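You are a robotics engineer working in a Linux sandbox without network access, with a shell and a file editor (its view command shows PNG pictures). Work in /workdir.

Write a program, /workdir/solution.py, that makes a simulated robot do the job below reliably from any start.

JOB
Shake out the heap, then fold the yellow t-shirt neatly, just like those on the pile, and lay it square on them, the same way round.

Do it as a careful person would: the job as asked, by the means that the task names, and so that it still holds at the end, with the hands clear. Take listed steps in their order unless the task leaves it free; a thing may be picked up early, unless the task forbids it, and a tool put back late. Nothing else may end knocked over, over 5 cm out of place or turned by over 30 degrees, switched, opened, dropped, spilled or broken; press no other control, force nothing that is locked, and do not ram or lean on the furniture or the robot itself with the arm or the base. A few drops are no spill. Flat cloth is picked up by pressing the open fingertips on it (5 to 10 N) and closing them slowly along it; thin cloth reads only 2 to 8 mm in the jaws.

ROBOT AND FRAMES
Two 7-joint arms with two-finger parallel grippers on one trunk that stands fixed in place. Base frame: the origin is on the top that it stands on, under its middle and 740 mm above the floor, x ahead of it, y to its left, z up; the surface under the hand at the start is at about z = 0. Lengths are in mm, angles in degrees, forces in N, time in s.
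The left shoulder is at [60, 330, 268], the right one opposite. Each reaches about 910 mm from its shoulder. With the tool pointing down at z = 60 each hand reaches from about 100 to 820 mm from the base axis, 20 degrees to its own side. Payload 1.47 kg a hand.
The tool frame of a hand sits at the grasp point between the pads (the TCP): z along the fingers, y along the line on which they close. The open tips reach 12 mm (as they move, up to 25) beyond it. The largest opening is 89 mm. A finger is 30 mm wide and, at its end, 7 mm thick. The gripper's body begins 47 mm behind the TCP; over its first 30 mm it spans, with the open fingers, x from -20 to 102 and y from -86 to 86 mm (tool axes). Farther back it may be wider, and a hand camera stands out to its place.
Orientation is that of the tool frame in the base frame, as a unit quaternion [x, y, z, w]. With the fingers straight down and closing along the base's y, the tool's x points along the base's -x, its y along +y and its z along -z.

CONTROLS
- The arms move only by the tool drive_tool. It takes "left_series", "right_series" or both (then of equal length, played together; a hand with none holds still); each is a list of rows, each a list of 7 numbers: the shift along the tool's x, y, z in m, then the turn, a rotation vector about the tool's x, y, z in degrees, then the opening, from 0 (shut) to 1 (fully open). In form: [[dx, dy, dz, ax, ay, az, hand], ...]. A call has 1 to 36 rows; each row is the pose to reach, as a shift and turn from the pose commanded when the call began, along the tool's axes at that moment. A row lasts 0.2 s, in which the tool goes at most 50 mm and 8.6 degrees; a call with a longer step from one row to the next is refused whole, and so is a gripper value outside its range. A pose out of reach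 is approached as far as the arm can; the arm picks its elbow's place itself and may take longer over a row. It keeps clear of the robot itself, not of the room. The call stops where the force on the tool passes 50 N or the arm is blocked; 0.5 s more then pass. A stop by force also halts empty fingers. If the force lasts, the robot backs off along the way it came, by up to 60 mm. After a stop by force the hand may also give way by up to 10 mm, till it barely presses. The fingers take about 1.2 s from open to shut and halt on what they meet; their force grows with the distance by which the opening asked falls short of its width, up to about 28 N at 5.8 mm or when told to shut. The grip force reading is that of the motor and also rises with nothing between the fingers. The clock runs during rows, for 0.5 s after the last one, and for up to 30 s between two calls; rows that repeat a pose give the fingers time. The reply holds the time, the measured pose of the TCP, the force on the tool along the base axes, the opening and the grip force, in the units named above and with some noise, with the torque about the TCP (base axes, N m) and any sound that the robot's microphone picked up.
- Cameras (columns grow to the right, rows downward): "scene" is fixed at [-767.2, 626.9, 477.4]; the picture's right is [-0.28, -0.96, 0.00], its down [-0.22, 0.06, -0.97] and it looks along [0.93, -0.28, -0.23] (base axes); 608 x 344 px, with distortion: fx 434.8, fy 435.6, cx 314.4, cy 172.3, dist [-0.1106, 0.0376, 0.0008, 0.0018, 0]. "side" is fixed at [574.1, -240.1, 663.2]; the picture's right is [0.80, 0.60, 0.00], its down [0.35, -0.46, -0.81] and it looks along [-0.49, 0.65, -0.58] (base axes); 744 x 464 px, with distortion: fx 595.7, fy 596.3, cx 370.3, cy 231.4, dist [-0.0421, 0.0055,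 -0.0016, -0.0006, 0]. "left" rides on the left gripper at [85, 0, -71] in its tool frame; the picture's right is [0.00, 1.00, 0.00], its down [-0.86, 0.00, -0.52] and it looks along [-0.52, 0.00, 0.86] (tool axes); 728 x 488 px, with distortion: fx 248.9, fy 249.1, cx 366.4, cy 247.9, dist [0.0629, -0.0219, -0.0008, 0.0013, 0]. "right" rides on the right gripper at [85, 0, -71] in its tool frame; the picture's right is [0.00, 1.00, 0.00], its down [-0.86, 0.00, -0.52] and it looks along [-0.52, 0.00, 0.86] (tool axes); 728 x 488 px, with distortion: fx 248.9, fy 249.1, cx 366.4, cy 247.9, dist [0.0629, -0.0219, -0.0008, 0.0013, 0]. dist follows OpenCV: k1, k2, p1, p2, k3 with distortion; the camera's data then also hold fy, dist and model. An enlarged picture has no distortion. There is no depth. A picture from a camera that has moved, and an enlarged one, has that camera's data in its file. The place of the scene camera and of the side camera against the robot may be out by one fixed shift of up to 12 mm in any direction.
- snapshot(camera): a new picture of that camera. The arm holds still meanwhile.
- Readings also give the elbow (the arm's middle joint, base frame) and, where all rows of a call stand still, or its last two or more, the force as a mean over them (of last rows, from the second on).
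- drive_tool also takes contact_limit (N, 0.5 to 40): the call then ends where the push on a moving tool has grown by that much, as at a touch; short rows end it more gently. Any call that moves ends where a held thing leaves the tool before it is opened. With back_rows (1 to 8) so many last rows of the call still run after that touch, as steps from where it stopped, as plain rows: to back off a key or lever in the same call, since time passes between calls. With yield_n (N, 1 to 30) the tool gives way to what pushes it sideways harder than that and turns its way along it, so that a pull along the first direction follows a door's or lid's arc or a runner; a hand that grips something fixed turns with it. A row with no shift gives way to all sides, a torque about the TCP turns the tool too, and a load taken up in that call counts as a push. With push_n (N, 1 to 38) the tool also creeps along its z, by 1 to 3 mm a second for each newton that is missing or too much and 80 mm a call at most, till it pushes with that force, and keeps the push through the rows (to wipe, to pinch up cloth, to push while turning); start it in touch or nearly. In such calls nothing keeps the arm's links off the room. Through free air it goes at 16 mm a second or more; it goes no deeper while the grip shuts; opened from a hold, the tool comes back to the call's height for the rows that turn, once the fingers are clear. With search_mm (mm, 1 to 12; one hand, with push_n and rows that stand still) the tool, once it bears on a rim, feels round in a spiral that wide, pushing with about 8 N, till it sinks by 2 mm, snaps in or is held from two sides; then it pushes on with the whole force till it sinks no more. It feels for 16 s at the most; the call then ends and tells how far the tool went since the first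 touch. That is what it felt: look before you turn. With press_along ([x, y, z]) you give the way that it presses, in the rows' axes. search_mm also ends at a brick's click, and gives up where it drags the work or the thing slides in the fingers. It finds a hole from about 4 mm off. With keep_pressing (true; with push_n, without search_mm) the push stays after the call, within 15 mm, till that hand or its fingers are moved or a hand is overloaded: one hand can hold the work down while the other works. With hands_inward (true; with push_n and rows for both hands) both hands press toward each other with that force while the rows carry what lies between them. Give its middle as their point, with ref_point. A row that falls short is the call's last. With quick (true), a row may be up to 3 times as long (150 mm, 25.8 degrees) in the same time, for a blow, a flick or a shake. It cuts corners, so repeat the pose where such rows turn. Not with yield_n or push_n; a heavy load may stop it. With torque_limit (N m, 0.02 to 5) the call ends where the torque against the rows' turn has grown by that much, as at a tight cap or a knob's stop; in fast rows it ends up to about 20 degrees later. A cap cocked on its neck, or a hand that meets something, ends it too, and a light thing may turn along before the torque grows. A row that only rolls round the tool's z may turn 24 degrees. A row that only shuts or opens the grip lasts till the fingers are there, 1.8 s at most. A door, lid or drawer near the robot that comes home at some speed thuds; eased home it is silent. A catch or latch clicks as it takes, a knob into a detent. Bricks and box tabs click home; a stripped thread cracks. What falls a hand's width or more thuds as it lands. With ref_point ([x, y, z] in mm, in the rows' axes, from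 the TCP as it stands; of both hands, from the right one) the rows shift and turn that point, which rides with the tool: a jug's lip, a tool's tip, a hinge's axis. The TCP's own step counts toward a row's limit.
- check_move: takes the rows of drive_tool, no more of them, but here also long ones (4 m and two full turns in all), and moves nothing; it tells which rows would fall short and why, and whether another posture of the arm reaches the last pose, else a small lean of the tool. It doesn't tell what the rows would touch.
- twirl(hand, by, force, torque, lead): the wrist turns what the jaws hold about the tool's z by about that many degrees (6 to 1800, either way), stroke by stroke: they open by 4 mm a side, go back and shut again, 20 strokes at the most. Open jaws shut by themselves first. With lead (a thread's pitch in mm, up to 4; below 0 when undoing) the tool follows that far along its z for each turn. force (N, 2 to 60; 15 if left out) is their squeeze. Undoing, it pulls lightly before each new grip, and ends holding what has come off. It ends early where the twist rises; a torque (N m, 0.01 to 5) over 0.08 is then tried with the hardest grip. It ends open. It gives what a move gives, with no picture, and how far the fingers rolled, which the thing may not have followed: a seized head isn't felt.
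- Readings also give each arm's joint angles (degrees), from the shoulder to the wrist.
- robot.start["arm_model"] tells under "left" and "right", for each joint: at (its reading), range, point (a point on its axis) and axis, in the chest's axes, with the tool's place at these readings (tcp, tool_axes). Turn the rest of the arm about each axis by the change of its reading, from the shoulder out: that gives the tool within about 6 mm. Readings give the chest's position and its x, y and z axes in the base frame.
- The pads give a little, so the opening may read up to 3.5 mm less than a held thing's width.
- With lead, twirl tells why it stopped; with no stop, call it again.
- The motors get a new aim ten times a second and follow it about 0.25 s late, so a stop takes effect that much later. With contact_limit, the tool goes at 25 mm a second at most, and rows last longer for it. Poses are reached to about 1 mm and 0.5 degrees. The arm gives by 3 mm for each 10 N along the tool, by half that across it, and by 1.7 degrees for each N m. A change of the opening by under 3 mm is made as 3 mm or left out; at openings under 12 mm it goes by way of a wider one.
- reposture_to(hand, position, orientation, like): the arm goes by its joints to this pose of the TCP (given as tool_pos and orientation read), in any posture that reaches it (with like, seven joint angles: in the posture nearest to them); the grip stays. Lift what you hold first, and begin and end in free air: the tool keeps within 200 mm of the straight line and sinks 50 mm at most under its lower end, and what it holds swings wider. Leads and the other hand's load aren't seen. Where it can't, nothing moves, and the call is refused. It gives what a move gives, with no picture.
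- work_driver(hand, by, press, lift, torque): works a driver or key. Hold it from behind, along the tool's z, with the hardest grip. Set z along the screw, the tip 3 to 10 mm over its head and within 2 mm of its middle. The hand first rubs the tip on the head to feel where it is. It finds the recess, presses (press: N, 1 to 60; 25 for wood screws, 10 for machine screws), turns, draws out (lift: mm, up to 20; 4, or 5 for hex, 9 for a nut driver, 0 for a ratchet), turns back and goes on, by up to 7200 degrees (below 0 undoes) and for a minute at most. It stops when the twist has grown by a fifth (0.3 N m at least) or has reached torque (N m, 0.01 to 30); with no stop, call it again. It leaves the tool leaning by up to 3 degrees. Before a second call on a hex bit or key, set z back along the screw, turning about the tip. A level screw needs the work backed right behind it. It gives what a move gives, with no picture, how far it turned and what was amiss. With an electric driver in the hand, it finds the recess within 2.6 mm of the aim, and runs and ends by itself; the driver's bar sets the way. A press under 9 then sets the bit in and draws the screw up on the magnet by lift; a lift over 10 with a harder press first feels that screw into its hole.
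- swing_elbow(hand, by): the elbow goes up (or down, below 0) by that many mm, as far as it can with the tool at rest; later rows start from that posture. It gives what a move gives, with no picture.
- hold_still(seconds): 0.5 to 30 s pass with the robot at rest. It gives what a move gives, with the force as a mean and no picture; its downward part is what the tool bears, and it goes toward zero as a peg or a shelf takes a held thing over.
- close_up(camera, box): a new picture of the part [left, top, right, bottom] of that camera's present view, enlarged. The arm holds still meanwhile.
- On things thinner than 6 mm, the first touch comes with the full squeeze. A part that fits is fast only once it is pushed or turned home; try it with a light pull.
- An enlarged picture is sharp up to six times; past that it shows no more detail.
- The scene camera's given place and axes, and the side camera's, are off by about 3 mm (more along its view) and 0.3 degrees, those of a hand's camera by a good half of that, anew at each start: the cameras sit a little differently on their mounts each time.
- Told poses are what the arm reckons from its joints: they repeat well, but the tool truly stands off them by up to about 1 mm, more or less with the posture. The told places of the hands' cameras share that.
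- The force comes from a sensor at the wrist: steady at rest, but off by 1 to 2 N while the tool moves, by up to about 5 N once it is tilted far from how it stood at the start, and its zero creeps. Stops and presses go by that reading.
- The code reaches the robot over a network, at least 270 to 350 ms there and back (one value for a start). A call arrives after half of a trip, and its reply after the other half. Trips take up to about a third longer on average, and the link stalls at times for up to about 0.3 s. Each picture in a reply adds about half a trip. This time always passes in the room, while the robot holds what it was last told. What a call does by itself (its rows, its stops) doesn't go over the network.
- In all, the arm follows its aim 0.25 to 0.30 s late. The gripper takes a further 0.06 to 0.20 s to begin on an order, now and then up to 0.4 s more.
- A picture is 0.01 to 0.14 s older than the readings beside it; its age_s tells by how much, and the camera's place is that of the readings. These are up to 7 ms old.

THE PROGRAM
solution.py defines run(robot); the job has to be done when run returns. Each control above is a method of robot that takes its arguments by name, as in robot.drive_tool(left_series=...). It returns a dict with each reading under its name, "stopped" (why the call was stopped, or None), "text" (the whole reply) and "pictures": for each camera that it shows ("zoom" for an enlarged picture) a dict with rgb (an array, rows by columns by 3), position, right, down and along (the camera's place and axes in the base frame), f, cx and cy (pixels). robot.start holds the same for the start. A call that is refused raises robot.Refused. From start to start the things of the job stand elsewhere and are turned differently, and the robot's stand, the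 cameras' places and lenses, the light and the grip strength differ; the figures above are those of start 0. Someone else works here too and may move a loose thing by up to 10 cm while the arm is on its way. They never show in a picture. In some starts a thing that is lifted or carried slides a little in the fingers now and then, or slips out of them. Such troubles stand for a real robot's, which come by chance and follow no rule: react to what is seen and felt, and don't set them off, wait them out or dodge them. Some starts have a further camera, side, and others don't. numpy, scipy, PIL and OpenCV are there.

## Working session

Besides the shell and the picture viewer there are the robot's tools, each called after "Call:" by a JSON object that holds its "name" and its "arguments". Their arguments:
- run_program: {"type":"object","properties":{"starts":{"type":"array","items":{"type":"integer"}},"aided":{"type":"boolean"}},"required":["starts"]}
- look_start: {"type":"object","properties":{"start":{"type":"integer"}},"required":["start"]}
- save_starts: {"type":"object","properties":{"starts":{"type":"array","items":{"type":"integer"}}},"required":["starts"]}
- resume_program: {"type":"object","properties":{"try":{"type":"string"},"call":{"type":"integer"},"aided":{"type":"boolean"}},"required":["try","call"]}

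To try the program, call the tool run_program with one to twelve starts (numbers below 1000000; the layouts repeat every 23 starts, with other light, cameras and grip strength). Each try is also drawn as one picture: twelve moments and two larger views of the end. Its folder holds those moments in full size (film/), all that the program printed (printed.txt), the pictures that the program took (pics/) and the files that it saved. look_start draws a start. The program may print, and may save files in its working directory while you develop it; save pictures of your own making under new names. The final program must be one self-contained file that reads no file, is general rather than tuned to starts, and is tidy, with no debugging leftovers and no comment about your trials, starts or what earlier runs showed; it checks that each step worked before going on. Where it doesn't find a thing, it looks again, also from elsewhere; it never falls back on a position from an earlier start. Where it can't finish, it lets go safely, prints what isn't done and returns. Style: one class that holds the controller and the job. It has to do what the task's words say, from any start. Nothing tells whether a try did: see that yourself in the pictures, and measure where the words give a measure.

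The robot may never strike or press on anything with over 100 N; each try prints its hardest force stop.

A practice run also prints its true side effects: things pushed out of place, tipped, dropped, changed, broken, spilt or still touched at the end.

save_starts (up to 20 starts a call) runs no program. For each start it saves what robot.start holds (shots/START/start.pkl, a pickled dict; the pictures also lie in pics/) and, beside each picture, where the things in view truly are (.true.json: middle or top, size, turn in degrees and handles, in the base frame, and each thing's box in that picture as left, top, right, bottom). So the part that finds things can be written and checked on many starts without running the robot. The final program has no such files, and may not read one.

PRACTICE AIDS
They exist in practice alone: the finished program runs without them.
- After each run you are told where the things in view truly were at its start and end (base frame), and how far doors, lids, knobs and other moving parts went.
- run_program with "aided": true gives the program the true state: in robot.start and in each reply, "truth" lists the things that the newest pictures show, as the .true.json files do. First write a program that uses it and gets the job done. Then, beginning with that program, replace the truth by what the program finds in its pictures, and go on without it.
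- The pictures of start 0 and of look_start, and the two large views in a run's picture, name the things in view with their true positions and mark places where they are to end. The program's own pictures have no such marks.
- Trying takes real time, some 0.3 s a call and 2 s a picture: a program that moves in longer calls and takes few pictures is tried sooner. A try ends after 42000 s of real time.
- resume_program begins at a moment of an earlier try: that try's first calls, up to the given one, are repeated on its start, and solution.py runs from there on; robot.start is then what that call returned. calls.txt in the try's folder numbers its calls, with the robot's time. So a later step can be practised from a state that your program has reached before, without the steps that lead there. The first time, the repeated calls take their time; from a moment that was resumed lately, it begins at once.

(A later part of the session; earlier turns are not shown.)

```bash
cd /workdir; sed -n 330,680p src/core.py
```

```text
    def park(self, hand):
        self.travel({hand: self.goal(hand, PARK[hand], camera=0)})

    @staticmethod
    def out_front(hand, point, height):
        """A place at that height, as far ahead of the point as keeps the elbow from swinging wide."""
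        x, y = point[:2] - SHOULDER[hand][:2]
        return np.append(SHOULDER[hand][:2] + (max(x, np.sqrt(max(280**2 - y**2, 0))), y), height)

    def free_air(self, points, height):
        """Places near points {hand: point} where the hands can turn as they like."""
        shift = np.minimum(self.table_end - (190, 160) - np.max([*points.values()], axis=0)[:2], 0)
        return {hand: self.out_front(hand, point[:2] + shift, height) for hand, point in points.items()}

    @staticmethod
    def within_reach(stop, reach):
        """A stop for both hands, shifted to the right till it lies that near the right shoulder."""
        x, y, z = stop[RIGHT][0] - SHOULDER[RIGHT]
        shift = 0, min(np.sqrt(reach**2 - x**2 - z**2) - y, 0), 0
        return {hand: (tip + shift, *rest) for hand, (tip, *rest) in stop.items()}

    def back_off(self, hand):
        """Shift a hand a little toward where it has the most room."""
        tip, rotation = self.pose(hand)
        shifts = np.array(list(itertools.product((0, 50, -50), (0, 50, -50), (50, 0))))
        lack = self.lack(hand, tip + shifts, Rotation.concatenate([rotation] * len(shifts)),
                         self.pose(OTHER[hand]), spare=40)
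        self.nudge({hand: shifts[lack.argmin()]}, contact_limit=15)

    # ---------------------------------------------------------------- handling cloth

    def beside_things(self, point):
        """The point, moved if need be so that open fingers fit beside what stands on the table."""
        for frame, half, height in self.obstacles + [self.pile]:
            place = to_frame(frame, point[:2])
            away = place - np.clip(place, -half, half)
            if height > point[2] + 20 and 0 < length(away) < FINGER_ROOM:
                point = spot(frame, *(place + away * (FINGER_ROOM / length(away) - 1)), point[2])
        return point

    def choose_grips(self, wishes):
        """Goals for wishes {hand: (point, camera headings[, lean])} that leave the hands at ease."""
        grips, other = {}, None
        for hand in sorted(wishes, reverse=True):
            point, cameras, lean = (*wishes[hand], (0, 0))[:3]
            outward = bearing(point[:2] - SHOULDER[hand][:2])
            goals = [self.goal(hand, self.beside_things(point), lean, camera) for camera in cameras
                     if abs(camera - outward) < 160]
            if not goals:
                raise self.Setback(f"the {hand} hand cannot turn that far")
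            leans, costs = zip(*(self.choose_lean(hand, goal, other, level=True) for goal in goals))
            best = np.argmin([cost + abs(goal[2] - cameras[0]) / 8 for cost, goal in zip(costs, goals)])
            grips[hand], other = goals[best], (point, tool_rotation(leans[best], goals[best][2]))
        return {hand: grips[hand] for hand in wishes}

    def effort(self, grips):
        poses = self.plan(grips, level=True)
        return max(self.choose_lean(hand, grips[hand], poses[OTHER[hand]], level=True)[1]
                   for hand in HANDS)

    def resting(self, goals, opening):
        """A stop at goals for which the lowest corner of the open fingertips is at their height."""
        self.opening.update({hand: opening for hand in goals})
        return {hand: (tip + (0, 0, np.abs(rotation.as_matrix()[2, :2]) @ (12, opening / 2 + 5)),
                       rotation, opening)
                for hand, (tip, rotation) in self.plan(goals, level=True).items()}

    @staticmethod
    def raised(stop, height):
        return {hand: (tip + (0, 0, height), *rest) for hand, (tip, *rest) in stop.items()}

    def approach(self, goals, opening):
        """Bring empty hands to a place above their goals."""
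        starts = self.free_air({hand: goal[0] for hand, goal in goals.items()}, 190)
        self.travel({hand: (starts[hand], *goal[1:]) for hand, goal in goals.items()})
        self.opening.update({hand: opening for hand in goals})
        self.move({hand: (goal[0] + (0, 0, 95), *goal[1:]) for hand, goal in goals.items()})

    def into_cloth(self, point):
        """The way from a point at the shirt's edge into the shirt."""
        offsets = self.pixels(self.shirt) - point[:2]
        return np.append(heading(bearing(offsets[length(offsets) < 45].sum(axis=0))), 0)

    def pinch(self, grips, opening=40.0, slide=None, heaped=False):
        """Press the open fingertips on the cloth at grips {hand: goal} and close them on it."""
        grips = {hand: grips[hand] for hand in HANDS if hand in grips}
        self.missed += [goal[0][:2] for goal in grips.values()]
        self.approach(grips, opening)
        for retry in range(3):
            stop = self.raised(self.resting(grips, opening), 7)
            descent = [stop] if retry else [self.raised(stop, 45), stop]
            if self.glide(descent, pace=30, contact_limit=6) and not heaped:
                if any(self.tip(hand)[2] > stop[hand][0][2] + 18 for hand in grips):
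                    raise self.Setback("a hand met something on its way down")
            shut = [{}, {}]
            for hand, goal in grips.items():
                tip, rotation = self.pose(hand)
                closing = heading(goal[2] + 90)
                shift = closing * (closing @ slide[hand] if slide else 0)
                sink = opening / 2 * abs(rotation.as_matrix()[2, 1]) if retry else 0
                shut[0][hand] = tip, rotation, opening
                shut[1][hand] = tip + np.append(shift, -sink), rotation, 0
            self.glide(shut, push_n=8)
            self.held.update(hand for hand in grips if self.width(hand) >= EMPTY_OPENING)
            grips = {hand: (self.beside_things(point + 7 * self.into_cloth(point)), *aim)
                     for hand, (point, *aim) in grips.items() if hand not in self.held}
            if not grips:
                return
            opening += 10
            self.nudge({hand: (0, 0, 20) for hand in grips})
            self.nudge({hand: (0, 0, 0) for hand in grips}, opening=opening)
        raise self.Setback("the fingers closed on nothing")

    def pat(self, frame, points, height=0.0):
        """Press lumps flat with the left fingertips at points (u, v), as deep as felt at the first."""
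        goals = [{LEFT: self.goal(LEFT, spot(frame, u, v, height), camera=frame[2])} for u, v in points]
        self.approach(goals[0], 30)
        stops = [self.resting(goal, 30) for goal in goals]
        self.glide([self.raised(stops[0], 30)])
        self.glide(stops[:1], contact_limit=7)
        self.nudge({LEFT: (0, 0, 0)}, {LEFT: (0, 0, 0)}, push_n=7)
        floor = self.tip(LEFT)[2] - stops[0][LEFT][0][2]
        self.note("floor", z=floor)
        self.glide([self.raised(stop, floor + up) for stop in stops for up in (36, 0, 0, 36, 36)][3:])
        self.rise([LEFT])

    def release(self, ways=None, opening=22.0):
        """Let the cloth go, slip the fingers off it along ways {hand: 2D} and rise."""
        hands = sorted(self.held)
        self.held.clear()
        self.missed.clear()
        ways = {hand: np.append(ways[hand] if ways else (0, 0), 0) for hand in hands}
        self.nudge({hand: (0, 0, 0) for hand in hands}, opening=opening)
        with self.recovering():
            self.move(*({hand: (self.tip(hand) + off * ways[hand] + (0, 0, up), self.aim[hand][0])
                         for hand in hands} for off, up in ((18, 14), (22, 45))), pace=20)
            self.rise(hands)

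    def lifted(self, height):
        return {hand: (self.out_front(hand, self.tip(hand), max(self.tip(hand)[2], height)),)
                for hand in sorted(self.held)}

    def hoist(self, stop):
        """Stops that lift what both hands hold up to that stop, turning it about its middle."""
        start, end = (np.r_[(left + right)[:2] / 2, ridge_heading(left, right), length(left - right) / 2]
                      for left, right in ([self.tip(hand) for hand in HANDS],
                                          [stop[hand][0] for hand in HANDS]))
        room = self.table_end[0] - 130 - max(self.tip(hand)[0] for hand in HANDS)
        start[0] += np.clip(room, 0, self.out_front(LEFT, self.tip(LEFT), 0)[0] - self.tip(LEFT)[0]) / 2
        for part in (0, 0.25, 0.5, 0.75):
            ridge = start + part * (end - start)
            z = 70 + part**0.7 * (stop[LEFT][0][2] - 70)
            yield {hand: (spot(ridge[:3], side * ridge[3], 0, z), (0, 0),
                          (1 - part) * self.aim[hand][1] + part * stop[hand][2])
                   for hand, side in SIDE.items()}
        yield stop

    def rise(self, hands):
        """Take empty hands up and away from the walls, the right one first."""
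        self.move({hand: (self.out_front(hand, self.tip(hand), min(self.tip(hand)[2] + 70, 500)),
                          self.lean(hand) / 2) for hand in hands})
        for hand in sorted(hands, reverse=True):
            self.opening[hand] = FULL_OPENING
            self.move({hand: (self.free_air({hand: self.tip(hand)}, max(self.tip(hand)[2], 190))[hand],)})
            if hand == RIGHT:
                self.park(RIGHT)

    def shake(self):
        beats = [{hand: (0, 0, z) for hand in sorted(self.held)} for z in (-70, -70, 0, 0) * 2]
        self.nudge(*beats, pace=140, quick=True)

    def stretch(self, most):
        """Draw the hands apart until the cloth is taut or spans the most; return its span."""
        across = self.tip(LEFT) - self.tip(RIGHT)
        span = length(across)
        if span > most - 8:
            return span
        shift = {hand: SIDE[hand] * across / span * (most - span) / 2 for hand in HANDS}
        taut = self.nudge(shift, pace=3, contact_limit=2.5)
        return length(self.tip(LEFT) - self.tip(RIGHT)) - 10 * taut

    def set_down(self):
        """Draw what still hangs from a hand out over the site and take both hands away."""
        self.held = {hand for hand in self.held
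                     if self.width(hand) >= EMPTY_OPENING and self.tip(hand)[2] > 80}
        carrier = min(self.held, default=None)
        idle = [hand for hand in HANDS if hand != carrier]
        self.held -= set(idle)
        self.nudge({hand: (0, 0, 0) for hand in idle}, opening=30)
        if carrier == RIGHT:
            self.move(self.lifted(150), {RIGHT: (spot(self.site, 60, -180, 480), (0, 0), self.site[2])})
        self.rise(idle)
        if carrier:
            self.park(idle[0])
            aside = -70 * (carrier == RIGHT)
            self.move(self.lifted(150), {carrier: (spot(self.site, 10, aside - 110, 500), (0, 0), self.site[2])})
            self.move({carrier: (spot(self.site, 90, aside - 50, 380),)},
                      {carrier: (spot(self.site, 370, aside + 10, 20),)})
            self.last_held = [(self.tip(carrier)[:2], 0.4)]
            self.release({carrier: heading(self.site[2])})

    def recover(self, setback):
        """Lay the shirt down and free the hands, backing off from whatever is in their way."""
        print(f"Setback: {setback}.")
        for hand in (RIGHT, LEFT) * 4:
            try:
                return self.set_down()
            except self.Setback as further:
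                print(f"Setback: {further}.")
            with contextlib.suppress(self.Setback):
                self.back_off(hand)
        raise self.Setback("the hands could not be freed")

    @contextlib.contextmanager
    def recovering(self):
        try:
            yield
        except self.Setback as setback:
            self.recover(setback)

    # ---------------------------------------------------------------- seeing

    def photograph(self, x, y, box=(126, 4, 606, 330)):
        """A picture taken by the left hand from above (x, y)."""
        self.park(RIGHT)
        self.travel({LEFT: self.goal(LEFT, (x - 62, y, 380), (12, 0), 0)})
        if self.width(LEFT) < FULL_OPENING - 5:
            self.nudge({LEFT: (0, 0, 0)}, opening=FULL_OPENING)
        return self.balance(self.call("close_up", camera=LEFT, box=list(box))["pictures"]["zoom"])

    @staticmethod
    def balance(picture):
        rgb = cv2.GaussianBlur(picture["rgb"].astype(np.float32), (0, 0), 0.8) + 1
        plain = rgb[rgb[..., 2] > 0.7 * rgb[..., 1]]
        picture["balanced"] = rgb / np.median(plain, axis=0)
        return picture

    @staticmethod
    def top_view(picture, height):
        """Colours (the table's being 1) on the level plane at that height; 0 where unseen."""
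        lens = [[picture["f"], 0, picture["cx"]], [0, picture["f"], picture["cy"]], [0, 0, 1]]
        axes = np.array([picture["right"], picture["down"], picture["along"]])
        plane = np.c_[np.eye(3)[:, :2], np.append(MAP_CORNER, height) - picture["position"]]
        return cv2.warpPerspective(picture["balanced"], lens @ axes @ plane, MAP_SIZE,
                                   flags=cv2.INTER_LINEAR | cv2.WARP_INVERSE_MAP)

    @staticmethod
    def blobs(mask, least, neck=3):
        """Outlines of the patches of at least that area, parted at narrow necks; largest first."""
        kernel = cv2.getStructuringElement(cv2.MORPH_ELLIPSE, (neck, neck))
        mask = cv2.morphologyEx(mask.astype(np.uint8), cv2.MORPH_OPEN, kernel)
        contours, _ = cv2.findContours(mask, cv2.RETR_EXTERNAL, cv2.CHAIN_APPROX_NONE)
        return [contour[:, 0] + MAP_CORNER.astype(np.int32)
                for contour in sorted(contours, key=cv2.contourArea, reverse=True)
                if cv2.contourArea(contour) >= least]

    @staticmethod
    def trace(outline):
        """An outline smoothed, anticlockwise and in steps of 1 mm."""
        points = gaussian_filter1d(outline[::-1].astype(float), 1.5, axis=0, mode="wrap")
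        way = np.cumsum(length(points - np.roll(points, 1, axis=0)))
        return np.column_stack([np.interp(np.arange(way[-1]), way, values, period=way[-1])
                                for values in points.T])

    @staticmethod
    def sample(image, points):
        return map_coordinates(image, np.moveaxis(points - MAP_CORNER, -1, 0)[::-1], order=1)

    @staticmethod
    def paint(*outlines):
        mask = np.zeros(MAP_SIZE[::-1], np.uint8)
        for outline in outlines:
            cv2.fillPoly(mask, [np.round(outline - MAP_CORNER).astype(np.int32)], 1)
        return mask > 0

    @staticmethod
    def pixels(mask):
        return np.argwhere(mask)[:, ::-1] + MAP_CORNER

    def cloth_mask(self, view):
        red, green, blue = np.moveaxis(view, -1, 0)
        yellow = (blue < 0.52 * green) & (red < 1.75 * green) & (green > 0.08)
        return self.paint(*self.blobs(yellow, 300))

    def find_prints(self, view):
        """Frames of the house prints in a view, each heading from walls to roof."""
        red, green, _ = np.moveaxis(view, -1, 0)
        cloth = self.cloth_mask(view)
        roofs, walls = ([self.pixels(self.paint(cv2.convexHull(blob)[:, 0])).mean(axis=0)
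                         for blob in self.blobs(cloth & ink, 500)]
                        for ink in (red < green, red > 1.56 * green))
        return [np.append((roof + wall) / 2, bearing(roof - wall))
                for roof in roofs for wall in walls if length(roof - wall) < 60]

    def print_near(self, picture, height, point, radius):
        near = [mark for mark in self.find_prints(self.top_view(picture, height))
                if length(mark[:2] - point[:2]) < radius]
        return min(near, key=lambda mark: length(mark[:2] - point[:2]), default=None)

    @staticmethod
    def edge(points, stations, side):
        """The second coordinate of an outline's edge on one side, at values of the first."""
        return side * np.array([(side * points[np.abs(points[:, 0] - station) < 1.5, 1])
                                .max(initial=-1e3) for station in stations])

    @staticmethod
    def rectangle(outline, way):
        """Frame and half sizes of the tightest rectangle, heading as near as it can that way."""
        angle = cv2.minAreaRect(outline.astype(np.float32))[2]
        frame = np.array([0, 0, way + (angle - way + 45) % 90 - 45])
        points = to_frame(frame, outline)
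        low, high = points.min(axis=0), points.max(axis=0)
        return np.append(to_base(frame, (low + high) / 2), frame[2]), (high - low) / 2

    def find_table_end(self, view):
        """The far and the left end of the table, from the dark gap before each wall."""
        hidden = binary_dilation(self.cloth_mask(view) | (view[..., 1] == 0), iterations=7)
        grey = view.mean(axis=2) * ~hidden
        x0, y0 = -MAP_CORNER
        ends = []
        for lines, nearest in ((grey[y0 + 150:y0 + 480, x0 + 600:].T, 600),
                               (grey[y0 + 460:, x0 + 350:x0 + 650], 460)):
            seen = np.flatnonzero((lines > 0).mean(axis=1) > 0.2)
            profile = np.array([np.median(line[line > 0]) for line in lines[seen]])
            troughs, shape = find_peaks(-profile, prominence=0.1, width=1, rel_height=0.2)
            if not len(troughs):
                raise self.Setback("the table's edges were not found")
            ends.append(nearest + seen[round((shape["left_ips"][0] + shape["right_ips"][0]) / 2)])
        return np.array(ends, float)

    def find_obstacles(self, view):
        """Boxes round the dark things, taken as tall, and the coloured ones, taken as flat."""
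        red, green, blue = np.moveaxis(view, -1, 0)
        x, y = self.table_end - 15
        table = self.paint(np.array([(230, -400), (x, -400), (x, y), (230, y)]))
        table &= (green > 0) & ~self.cloth_mask(view)
        dark = self.blobs(table & (view.mean(axis=2) < 0.57), 2500, neck=7)
        shadow = (4, 11)
        boxes = [self.rectangle(blob, 0) for blob in dark]
        tall = [(frame, half - shadow, 78) for frame, half in boxes if half.min() > 42]
        labels = [(frame - (28, 0, 0), np.maximum(half - (0, 22), 1), height)
                  for frame, half, height in tall]
        flat = [(*self.rectangle(blob, 0), 8)
                for blob in self.blobs(table & (blue < 0.7 * red), 8000, neck=21)]
        return tall + labels + flat

    def find_pile(self):
        """Look from place to place for the neat rectangle of cloth with a print on it."""
        far, left = self.table_end
        for x, y in ((380, left - 330), (480, left - 250), (380, left - 550), (480, left - 450)):
            picture = self.photograph(x, y)
```

```bash
cd /workdir; sed -n 680,1020p src/core.py
```

```text
            picture = self.photograph(x, y)
            view = self.top_view(picture, 40)
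            for blob in self.blobs(self.cloth_mask(view), 20000, neck=41):
                for mark in self.find_prints(view):
                    frame, half = self.rectangle(blob, mark[2])
                    neat = cv2.contourArea(blob) > 0.82 * 4 * half.prod() and half.max() < 160
                    if neat and length(to_frame(frame, mark[:2])) < 60:
                        return frame
        raise self.Setback("the pile was not found")

    def photograph_pile(self, frame):
        return self.photograph(max(frame[0] + 60, 300), min(frame[1] - 20, self.table_end[1] - 170))

    def measure_pile(self):
        """Height from the parallax of the print between two views, outline from above."""
        frame = self.find_pile()
        pictures = self.photograph(max(frame[0] + 60, 340), frame[1] - 250), self.photograph_pile(frame)
        marks = [self.print_near(picture, 40, frame, 130) for picture in pictures]
        if any(mark is None for mark in marks):
            raise self.Setback("the print on the pile was not found")
        slopes = [(mark[:2] - picture["position"][:2]) / (40 - picture["position"][2])
                  for mark, picture in zip(marks, pictures)]
        closing, miss = slopes[0] - slopes[1], marks[1][:2] - marks[0][:2]
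        height = 40 + closing @ miss / (closing @ closing)
        mark = self.print_near(pictures[1], height, frame, 130)
        if mark is None or not 5 < height < 150 or length(miss - (height - 40) * closing) > 6:
            raise self.Setback("the two views of the pile disagree")
        blob = min(self.blobs(self.cloth_mask(self.top_view(pictures[1], height)), 20000, neck=15),
                   key=lambda blob: length(blob.mean(axis=0) - mark[:2]))
        frame, half = self.rectangle(blob, mark[2])
        if half.max() > 160:
            raise self.Setback("the pile's outline is not clear")
        self.pile, self.pile_print = (frame, half, height), mark

    def follow_pile(self, picture, least):
        """Move the pile's box with its print if that has moved by more than the least."""
        frame, half, height = self.pile
        mark = self.print_near(picture, height, self.pile_print, 125)
        if mark is None or length(mark[:2] - self.pile_print[:2]) < least:
            return
        centre = to_base(mark, to_frame(self.pile_print, frame[:2]))
        frame = np.append(centre, frame[2] + wrap(mark[2] - self.pile_print[2]))
        self.pile, self.pile_print = (frame, half, height), mark
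        self.site = self.choose_site()

    def choose_site(self):
        """The frame, from collar to hem, in which the spread shirt and the hands have the most room."""
        half = HEM_WIDTH / 2
        cloth = [(u, side * (half - (SHIRT_LENGTH - u) / 20))
                 for u in np.linspace(40, SHIRT_LENGTH, 14) for side in np.linspace(-1, 1, 7)]
        cloth += [(u, side * 195) for u in (70, 110, 150) for side in (-1, 1)]
        # Where the hands will hang the shirt, lift its collar, and take its sleeve and its hem.
        hands = (-15, 134), (-38, 70), (75, 150), (387, -142)
        elbow_room = np.clip(780 - self.table_end[1], 110, 200)
        origins = np.array(list(itertools.product(range(180, 271, 5), range(-50, 351, 5))))
        best = -np.inf, None
        for angle in range(-10, 36, 2):
            frame = np.array([0, 0, angle])
            points = origins[:, None] + to_base(frame, cloth)
            low = np.concatenate([points, np.zeros_like(points[..., :1])], axis=-1)
            gaps = np.min([box_gap((place, size, 1e3), low) + 20 * (height < 20)
                           for place, size, height in self.obstacles + [self.pile]], axis=0)
            gap = np.minimum(gaps, (self.table_end - (35, 60) - points).min(axis=-1)).min(axis=1)
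            hanger, collar, sleeve, hem = origins + to_base(frame, hands)[:, None]
            score = np.minimum(gap, 10) + np.minimum(gap, 30) / 4 - abs(angle - 9) / 2
            score -= np.maximum(116 - length(hanger - SHOULDER[LEFT][:2]), 0) / 2
            score -= np.maximum(elbow_room - length(collar - SHOULDER[LEFT][:2]), 0) / 2
            score -= np.maximum(length(sleeve - SHOULDER[RIGHT][:2]) - 700, 0) / 8
            score -= np.maximum(hem[:, 0] + 100 - self.table_end[0], 0) / 5
            score -= np.abs(origins[:, 0] - 215) / 20
            if score.max() > best[0]:
                best = score.max(), np.append(origins[score.argmax()], angle)
        return best[1].astype(float)

    def survey(self):
        """Find the walls, what stands on the table, the pile and a site to work on."""
        self.park(RIGHT)
        tip, rotation = self.pose(LEFT)
        if tip[1] > 300 and rotation.apply([1, 0, 0])[0] < 0:
            self.glide([{LEFT: (np.array([400.0, 260, 370]), tool_rotation((0, 0), 135), FULL_OPENING)}])
        for x, y in ((520, 250), (550, 320), (480, 180)):
            try:
                view = self.top_view(self.photograph(x, y, box=(40, 0, 690, 290)), 0)
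                self.table_end = self.find_table_end(view)
                self.obstacles = self.find_obstacles(view)
                self.measure_pile()
                self.site = self.choose_site()
                return
            except self.Setback as setback:
                failure = setback
        raise failure

    def find_shirt(self, picture, height):
        """Take the largest patch of cloth beside the pile as the shirt; False if there is none."""
        frame, half, top = self.pile
        corners = to_base(frame, (half + 6) * [(1, 1), (1, -1), (-1, -1), (-1, 1)])
        eye = np.array(picture["position"])
        hidden = np.concatenate([eye[:2] + (corners - eye[:2]) * (eye[2] - height) / (eye[2] - z)
                                 for z in (0, top + 45 * self.on_pile)])
        view = self.top_view(picture, height)
        cloth = self.cloth_mask(view) & ~self.paint(cv2.convexHull(hidden.astype(np.float32))[:, 0])
        patches = self.blobs(cloth, 9000, neck=5)
        if patches:
            self.outline, self.shirt = self.trace(patches[0]), self.paint(patches[0])
            red, green, _ = np.moveaxis(view, -1, 0)
            self.shade = np.log(red + green + 0.01)
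            self.shirt_print = (self.shirt & (red < 0.95 * green)).sum() > 300
            self.prints = self.find_prints(view * self.shirt[..., None])
        return bool(patches)

    def lookout(self):
        return self.table_end[0] - 235, to_base(self.site, (260, 0))[1]

    def look(self, height=4.0):
        """Update the shirt's mask, outline and print from above the site."""
        x, y = self.lookout()
        for place in ((x, y), (x - 100, y), (x, y - 200), (x, self.table_end[1] - 170)):
            picture = self.photograph(*place)
            self.follow_pile(picture, least=12)
            if self.find_shirt(picture, height):
                middle = (self.outline[:, 1].min() + self.outline[:, 1].max()) / 2
                if abs(middle - place[1]) > 85:
                    picture = self.photograph(place[0], min(middle, self.table_end[1] - 170))
                    self.find_shirt(picture, height)
                return picture
        raise self.Setback("the shirt was not found")

    def find_stitching(self):
        """For each point of the outline, how dark a thin line runs a hem's depth inside it."""
        along = np.roll(self.outline, -10, axis=0) - np.roll(self.outline, 10, axis=0)
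        along /= length(along)[:, None]
        axes = np.stack([along, along[:, ::-1] * (-1, 1)], axis=1)
        steps, depths = np.meshgrid(np.arange(-12, 13, 2), np.arange(7, 25))
        darkness = []
        for slant in np.linspace(-0.16, 0.16, 5):
            patch = np.einsum("dsi,nij->ndsj", np.dstack([steps, depths + slant * steps]), axes)
            shade = self.sample(self.shade, self.outline[:, None, None] + patch)
            outer, line, inner = shade[:, :-8], shade[:, 4:-4], shade[:, 8:]
            darkness.append(np.quantile((outer + inner) / 2 - line, 0.25, axis=2)
                            - np.abs((outer - inner).mean(axis=2)) / 2)
        return np.max(darkness, axis=(0, 2))

    def find_corners(self, stitching):
        """The outline's tips, each with its chance of being a bare corner of hem or sleeve."""
        count = len(self.outline)
        ahead, behind = (np.roll(self.outline, step, axis=0) - self.outline for step in (-22, 22))
        turn = np.degrees(np.angle(-(ahead @ (1, 1j)) / (behind @ (1, 1j))))
        peaks = find_peaks(np.tile(turn, 3), height=42, distance=25)[0] - count
        detail = cv2.GaussianBlur(self.shade, (0, 0), 1) - cv2.GaussianBlur(self.shade, (0, 0), 2.5)
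        corners = []
        for index in peaks[(peaks >= 0) & (peaks < count)]:
            point = self.outline[index]
            edges = [(index + way * np.arange(6, 36)) % count for way in (1, -1)]
            hemmed, plain = sorted(edges, key=lambda edge: -stitching[edge[10:20]].max())
            ways = np.array([self.outline[edge[-1]] - point for edge in (hemmed, plain)])
            ways /= length(ways)[:, None]
            bent = sum(np.sqrt(np.linalg.eigvalsh(np.cov(self.outline[edge].T))[0] + 1e-9)
                       for edge in edges)
            field = np.array(list(itertools.product(range(8, 44, 2), range(20, 48, 2))))
            rough = self.sample(detail, point + field @ ways).std()
            chance = (np.interp(stitching[hemmed[10:20]].max(), (0.02, 0.07, 0.17, 0.25), (0, 1, 1, 0.3))
                      * np.interp(np.degrees(np.arccos(ways[0] @ ways[1])), (45, 78, 108, 150), (0, 1, 1, 0))
                      * np.interp(bent, (0.8, 3), (1, 0.2)) * np.interp(rough, (0.015, 0.04), (1, 0.3)))
            grip = np.append(point + 24 * heading(bearing(ways.sum(axis=0))), 0)
            corners.append(SimpleNamespace(index=index, point=point, grip=grip, chance=chance, held=False))
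        corners = [corner for corner in corners
                   if all(length(corner.grip[:2] - point) > 12 for point in self.missed)]
        for point, chance in self.last_held:
            near = [corner for corner in corners if length(corner.grip[:2] - point) < 60]
            for corner in near:
                corner.held = True
            if near:
                corner = max(near, key=lambda corner: corner.chance + turn[corner.index] / 180)
                corner.chance = max(corner.chance, chance)
        return corners

    def hem_odds(self, stitching, first, second):
        """Log odds that the outline from one corner on to another is the hem; whether it is face up."""
        count = len(self.outline)
        run = (first.index + np.arange((second.index - first.index) % count)) % count
        span = length(second.point - first.point)
        if not 215 < span < 350 or len(run) > 1.3 * span:
            return -np.inf, False
        frame = np.append((first.point + second.point) / 2, bearing(second.point - first.point) + 90)
        points = to_frame(frame, self.outline)
        odds = (8 * (stitching[run] > 0.04).mean() - np.abs(points[run, 0]).max() / 6.5
                - abs(span - HEM_WIDTH) / 45 - 3)
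        for corner, way in ((first, -1), (second, 1)):
            u, v = points[(corner.index + way * np.arange(10, 200)) % count].T
            odds += 3 * (np.abs(span / 2 + way * v - u / 20) < 8 + u / 5).mean()
        face_up = False
        for mark in self.prints:
            along = heading(mark[2] - frame[2])[0]
            in_place = length(to_frame(frame, mark[:2]) - (HEM_TO_PRINT, 0)) < 60
            odds += 2.5 * (along > 0.9 and in_place) - 3 * (abs(along) < 0.7)
            face_up = along > 0.7
        return odds, face_up

    def measure_flat(self):
        """Frame (collar to hem), length and flaw of the shirt as spread on the site; 1 is a fault."""
        points = to_frame(self.site, self.outline)
        stations = points[:, 0].max() - np.arange(40, 191, 10)
        sides = np.array([self.edge(points, stations, side) for side in (1, -1)])
        axis = np.polyfit(stations, sides.mean(axis=0), 1)
        hull = cv2.convexHull(points.astype(np.float32))[:, 0]
        collar = min(zip(hull, np.roll(hull, 1, axis=0)),
                     key=lambda ends: length(np.mean(ends, axis=0) - (points[:, 0].min(), axis[1]))
                     - min(length(ends[0] - ends[1]), 100))
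        neck = np.mean(collar, axis=0)
        waist = np.array([stations[4], np.polyval(axis, stations[4])])
        frame = np.append(to_base(self.site, neck), self.site[2] + bearing(waist - neck))
        points = to_frame(frame, self.outline)
        size = np.median(self.edge(points[:, ::-1], range(-120, 121, 20), 1))
        shoulders = np.array([self.edge(points[:, ::-1], side * np.arange(60, 116, 5), -1)
                              for side in (1, -1)])
        sleeves = points[points[:, 0] < 200, 1]
        detail = cv2.GaussianBlur(self.shade, (0, 0), 2) - cv2.GaussianBlur(self.shade, (0, 0), 7)
        back = to_base(frame, list(itertools.product(range(70, 360, 3), range(-85, 86, 3))))
        flaws = dict(
            size=abs(size - SHIRT_LENGTH) / 25,
            hem=abs(HEM_WIDTH - 5 - (sides[0] - sides[1])[:3].mean()) / 25,
            sides=max(np.abs(side - np.polyval(np.polyfit(stations, side, 1), stations)).max()
                      for side in sides) / 11,
            neck=abs(neck[1] - np.polyval(axis, neck[0])) / 28,
            collar=abs(length(collar[0] - collar[1]) - 102) / 35,
            skew=np.abs(shoulders[0] - shoulders[1]).mean() / 15,
            slope=(shoulders.max() - 25) / 22,
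            sleeves=(206 - min(sleeves.max(initial=0), -sleeves.min(initial=0))) / 30,
            creases=min(np.quantile(np.abs(self.sample(detail, back)), 0.985) / 0.065, 1.4))
        self.note("flat", frame=frame, length=size, **flaws)
        return frame, size, max(flaws.values())

    def note(self, what, **values):
        pass

    # ---------------------------------------------------------------- shaking out

    def pair_effort(self, pair):
        """How hard it is for both hands together to take a pair {hand: corner}."""
        if abs(ridge_heading(pair[LEFT].point, pair[RIGHT].point) - 80) > 105:
            return np.inf
        return self.effort(self.ridge_grips(pair))

    def choose_hem(self, stitching, corners, least):
        """The hem's corners {hand: corner} if they show, and whether the shirt will land on its face."""
        rated = [(*self.hem_odds(stitching, *ends), ends) for ends in itertools.permutations(corners, 2)]
        odds, face_up, ends = max(rated, key=lambda rating: rating[0], default=(-np.inf, False, None))
        self.note("hem odds", odds=max(odds, -9), up=face_up)
        if odds < least:
            return None
        ends = ends if face_up else ends[::-1]
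        pairs = dict(zip(HANDS, ends)), dict(zip(HANDS, ends[::-1]))
        return next(((pair, pair is pairs[0]) for pair in pairs if self.pair_effort(pair) < 110), None)

    def choose_pair(self, corners):
        """The two corners {hand: corner} best to hang the shirt from, if any."""
        held = [corner for corner in corners if corner.held]
        if len(self.last_held) == 1 and held:
            lowest = max(corners, key=lambda corner: length(corner.point - held[0].point))
            if length(lowest.point - held[0].point) > SHIRT_LENGTH:
                lowest.chance = max(lowest.chance, 0.35)
        best = 0.0, None
        for left, right in itertools.permutations(corners, 2):
            span = length(left.point - right.point)
            worse, better = sorted((left.chance, right.chance))
            if span < 200 or worse < 0.3 or left.held and right.held:
                continue
            pair = {LEFT: left, RIGHT: right}
            effort = self.pair_effort(pair)
            score = worse + better / 3 - (span > 400) / 4 - (effort / 90)**2
            if score > best[0] and effort < 100:
                best = score, pair
        return best[1]

    def choose_corner(self, corners):
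        """A corner in easy reach that hung free the last time, if there is one."""
        def worth(corner):
            effort = self.choose_lean(LEFT, self.single_grip(corner.grip), level=True)[1]
            away = min((length(corner.point - point) for point, _ in self.last_held), default=0)
            return corner.chance - corner.held + away / 1000 - (effort / 90)**2

        best = max(corners, key=worth, default=None)
        return best if best and worth(best) > -0.3 else None

    def shoulder_pair(self, frame):
        points = to_frame(frame, self.outline)[:, ::-1]
        grips = {hand: spot(frame, self.edge(points, [115 * side], -1)[0] + 22, 112 * side, 0)
                 for hand, side in SIDE.items()}
        return {hand: SimpleNamespace(point=grip[:2], grip=grip, chance=0.0) for hand, grip in grips.items()}

    def ridge_grips(self, pair, turns=RIDGE_TURNS):
        cameras = ridge_heading(pair[LEFT].point, pair[RIGHT].point) + np.array(turns)
        return self.choose_grips({hand: (pair[hand].grip, cameras) for hand in HANDS})

    def pinch_pair(self, pair, way, turns=RIDGE_TURNS):
        """Pinch two corners; return the cameras' headings for when the ridge has turned that way."""
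        grips = self.ridge_grips(pair, turns)
        self.pinch(grips, opening=36)
        turn = way - ridge_heading(pair[LEFT].point, pair[RIGHT].point)
        return {hand: min(grips[hand][2] + turn, self.site[2] + 90) for hand in HANDS}

    def single_grip(self, point):
        return self.choose_grips({LEFT: (point, (0, 30, -30, 60, -60, 90, -90))})[LEFT]

    def heap_middle(self):
        depths = cv2.distanceTransform(self.shirt.astype(np.uint8), cv2.DIST_L2, 5)[self.shirt]
        points = np.c_[self.pixels(self.shirt), 0 * depths]
        room = [box_gap(box, points) for box in self.obstacles + [self.pile]]
        room += [*(self.table_end - points[:, :2]).T]
        room += [4 * length(points[:, :2] - point) for point in self.missed]
        return points[(depths + np.minimum(np.min(room, axis=0), 90)).argmax()]

    def shake_heap(self, point):
        """Lift the shirt at a point, shake it and draw it out."""
        self.pinch({LEFT: self.single_grip(point)}, opening=50, heaped=True)
        self.move(self.lifted(300), {LEFT: (spot(self.site, 390, 25, 500), (0, 0), 0)})
        self.shake()
        self.move({LEFT: (spot(self.site, 400, 25, 400),)}, {LEFT: (spot(self.site, 10, -60, 30),)})
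        self.last_held = [(self.tip(LEFT)[:2], 0.0)]
        self.release()

    def shake_by_corner(self, corner):
        """Hang the shirt from one corner, shake it and draw it out at full length."""
        self.pinch({LEFT: self.single_grip(corner.grip)})
        self.move(self.lifted(200), {LEFT: (spot(self.site, -10, -150, 560), (0, 0), 0)})
        self.shake()
        self.move({LEFT: (spot(self.site, -30, -160, 510),)}, {LEFT: (spot(self.site, 90, -50, 410),)},
                  {LEFT: (spot(self.site, 415, 55, 20),)})
        self.last_held = [(self.tip(LEFT)[:2], max(0.85 * corner.chance, 0.32))]
        self.release({LEFT: heading(self.site[2])})

    def shake_by_pair(self, pair, most=440):
        """Hang the shirt from two corners, shake it and lay it down toward the robot."""
        cameras = self.pinch_pair(pair, self.site[2] + 90)
        span = min(length(self.tip(LEFT) - self.tip(RIGHT)), 400)

        def across(u, z, shift=0):
            sides = {LEFT: min(shift + span / 2, 155 + u / 4), RIGHT: shift - span / 2}
            return {hand: (spot(self.site, u, v, z), (0, 0), cameras[hand]) for hand, v in sides.items()}

        self.move(*self.hoist(across(320, 460, 20)))
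```

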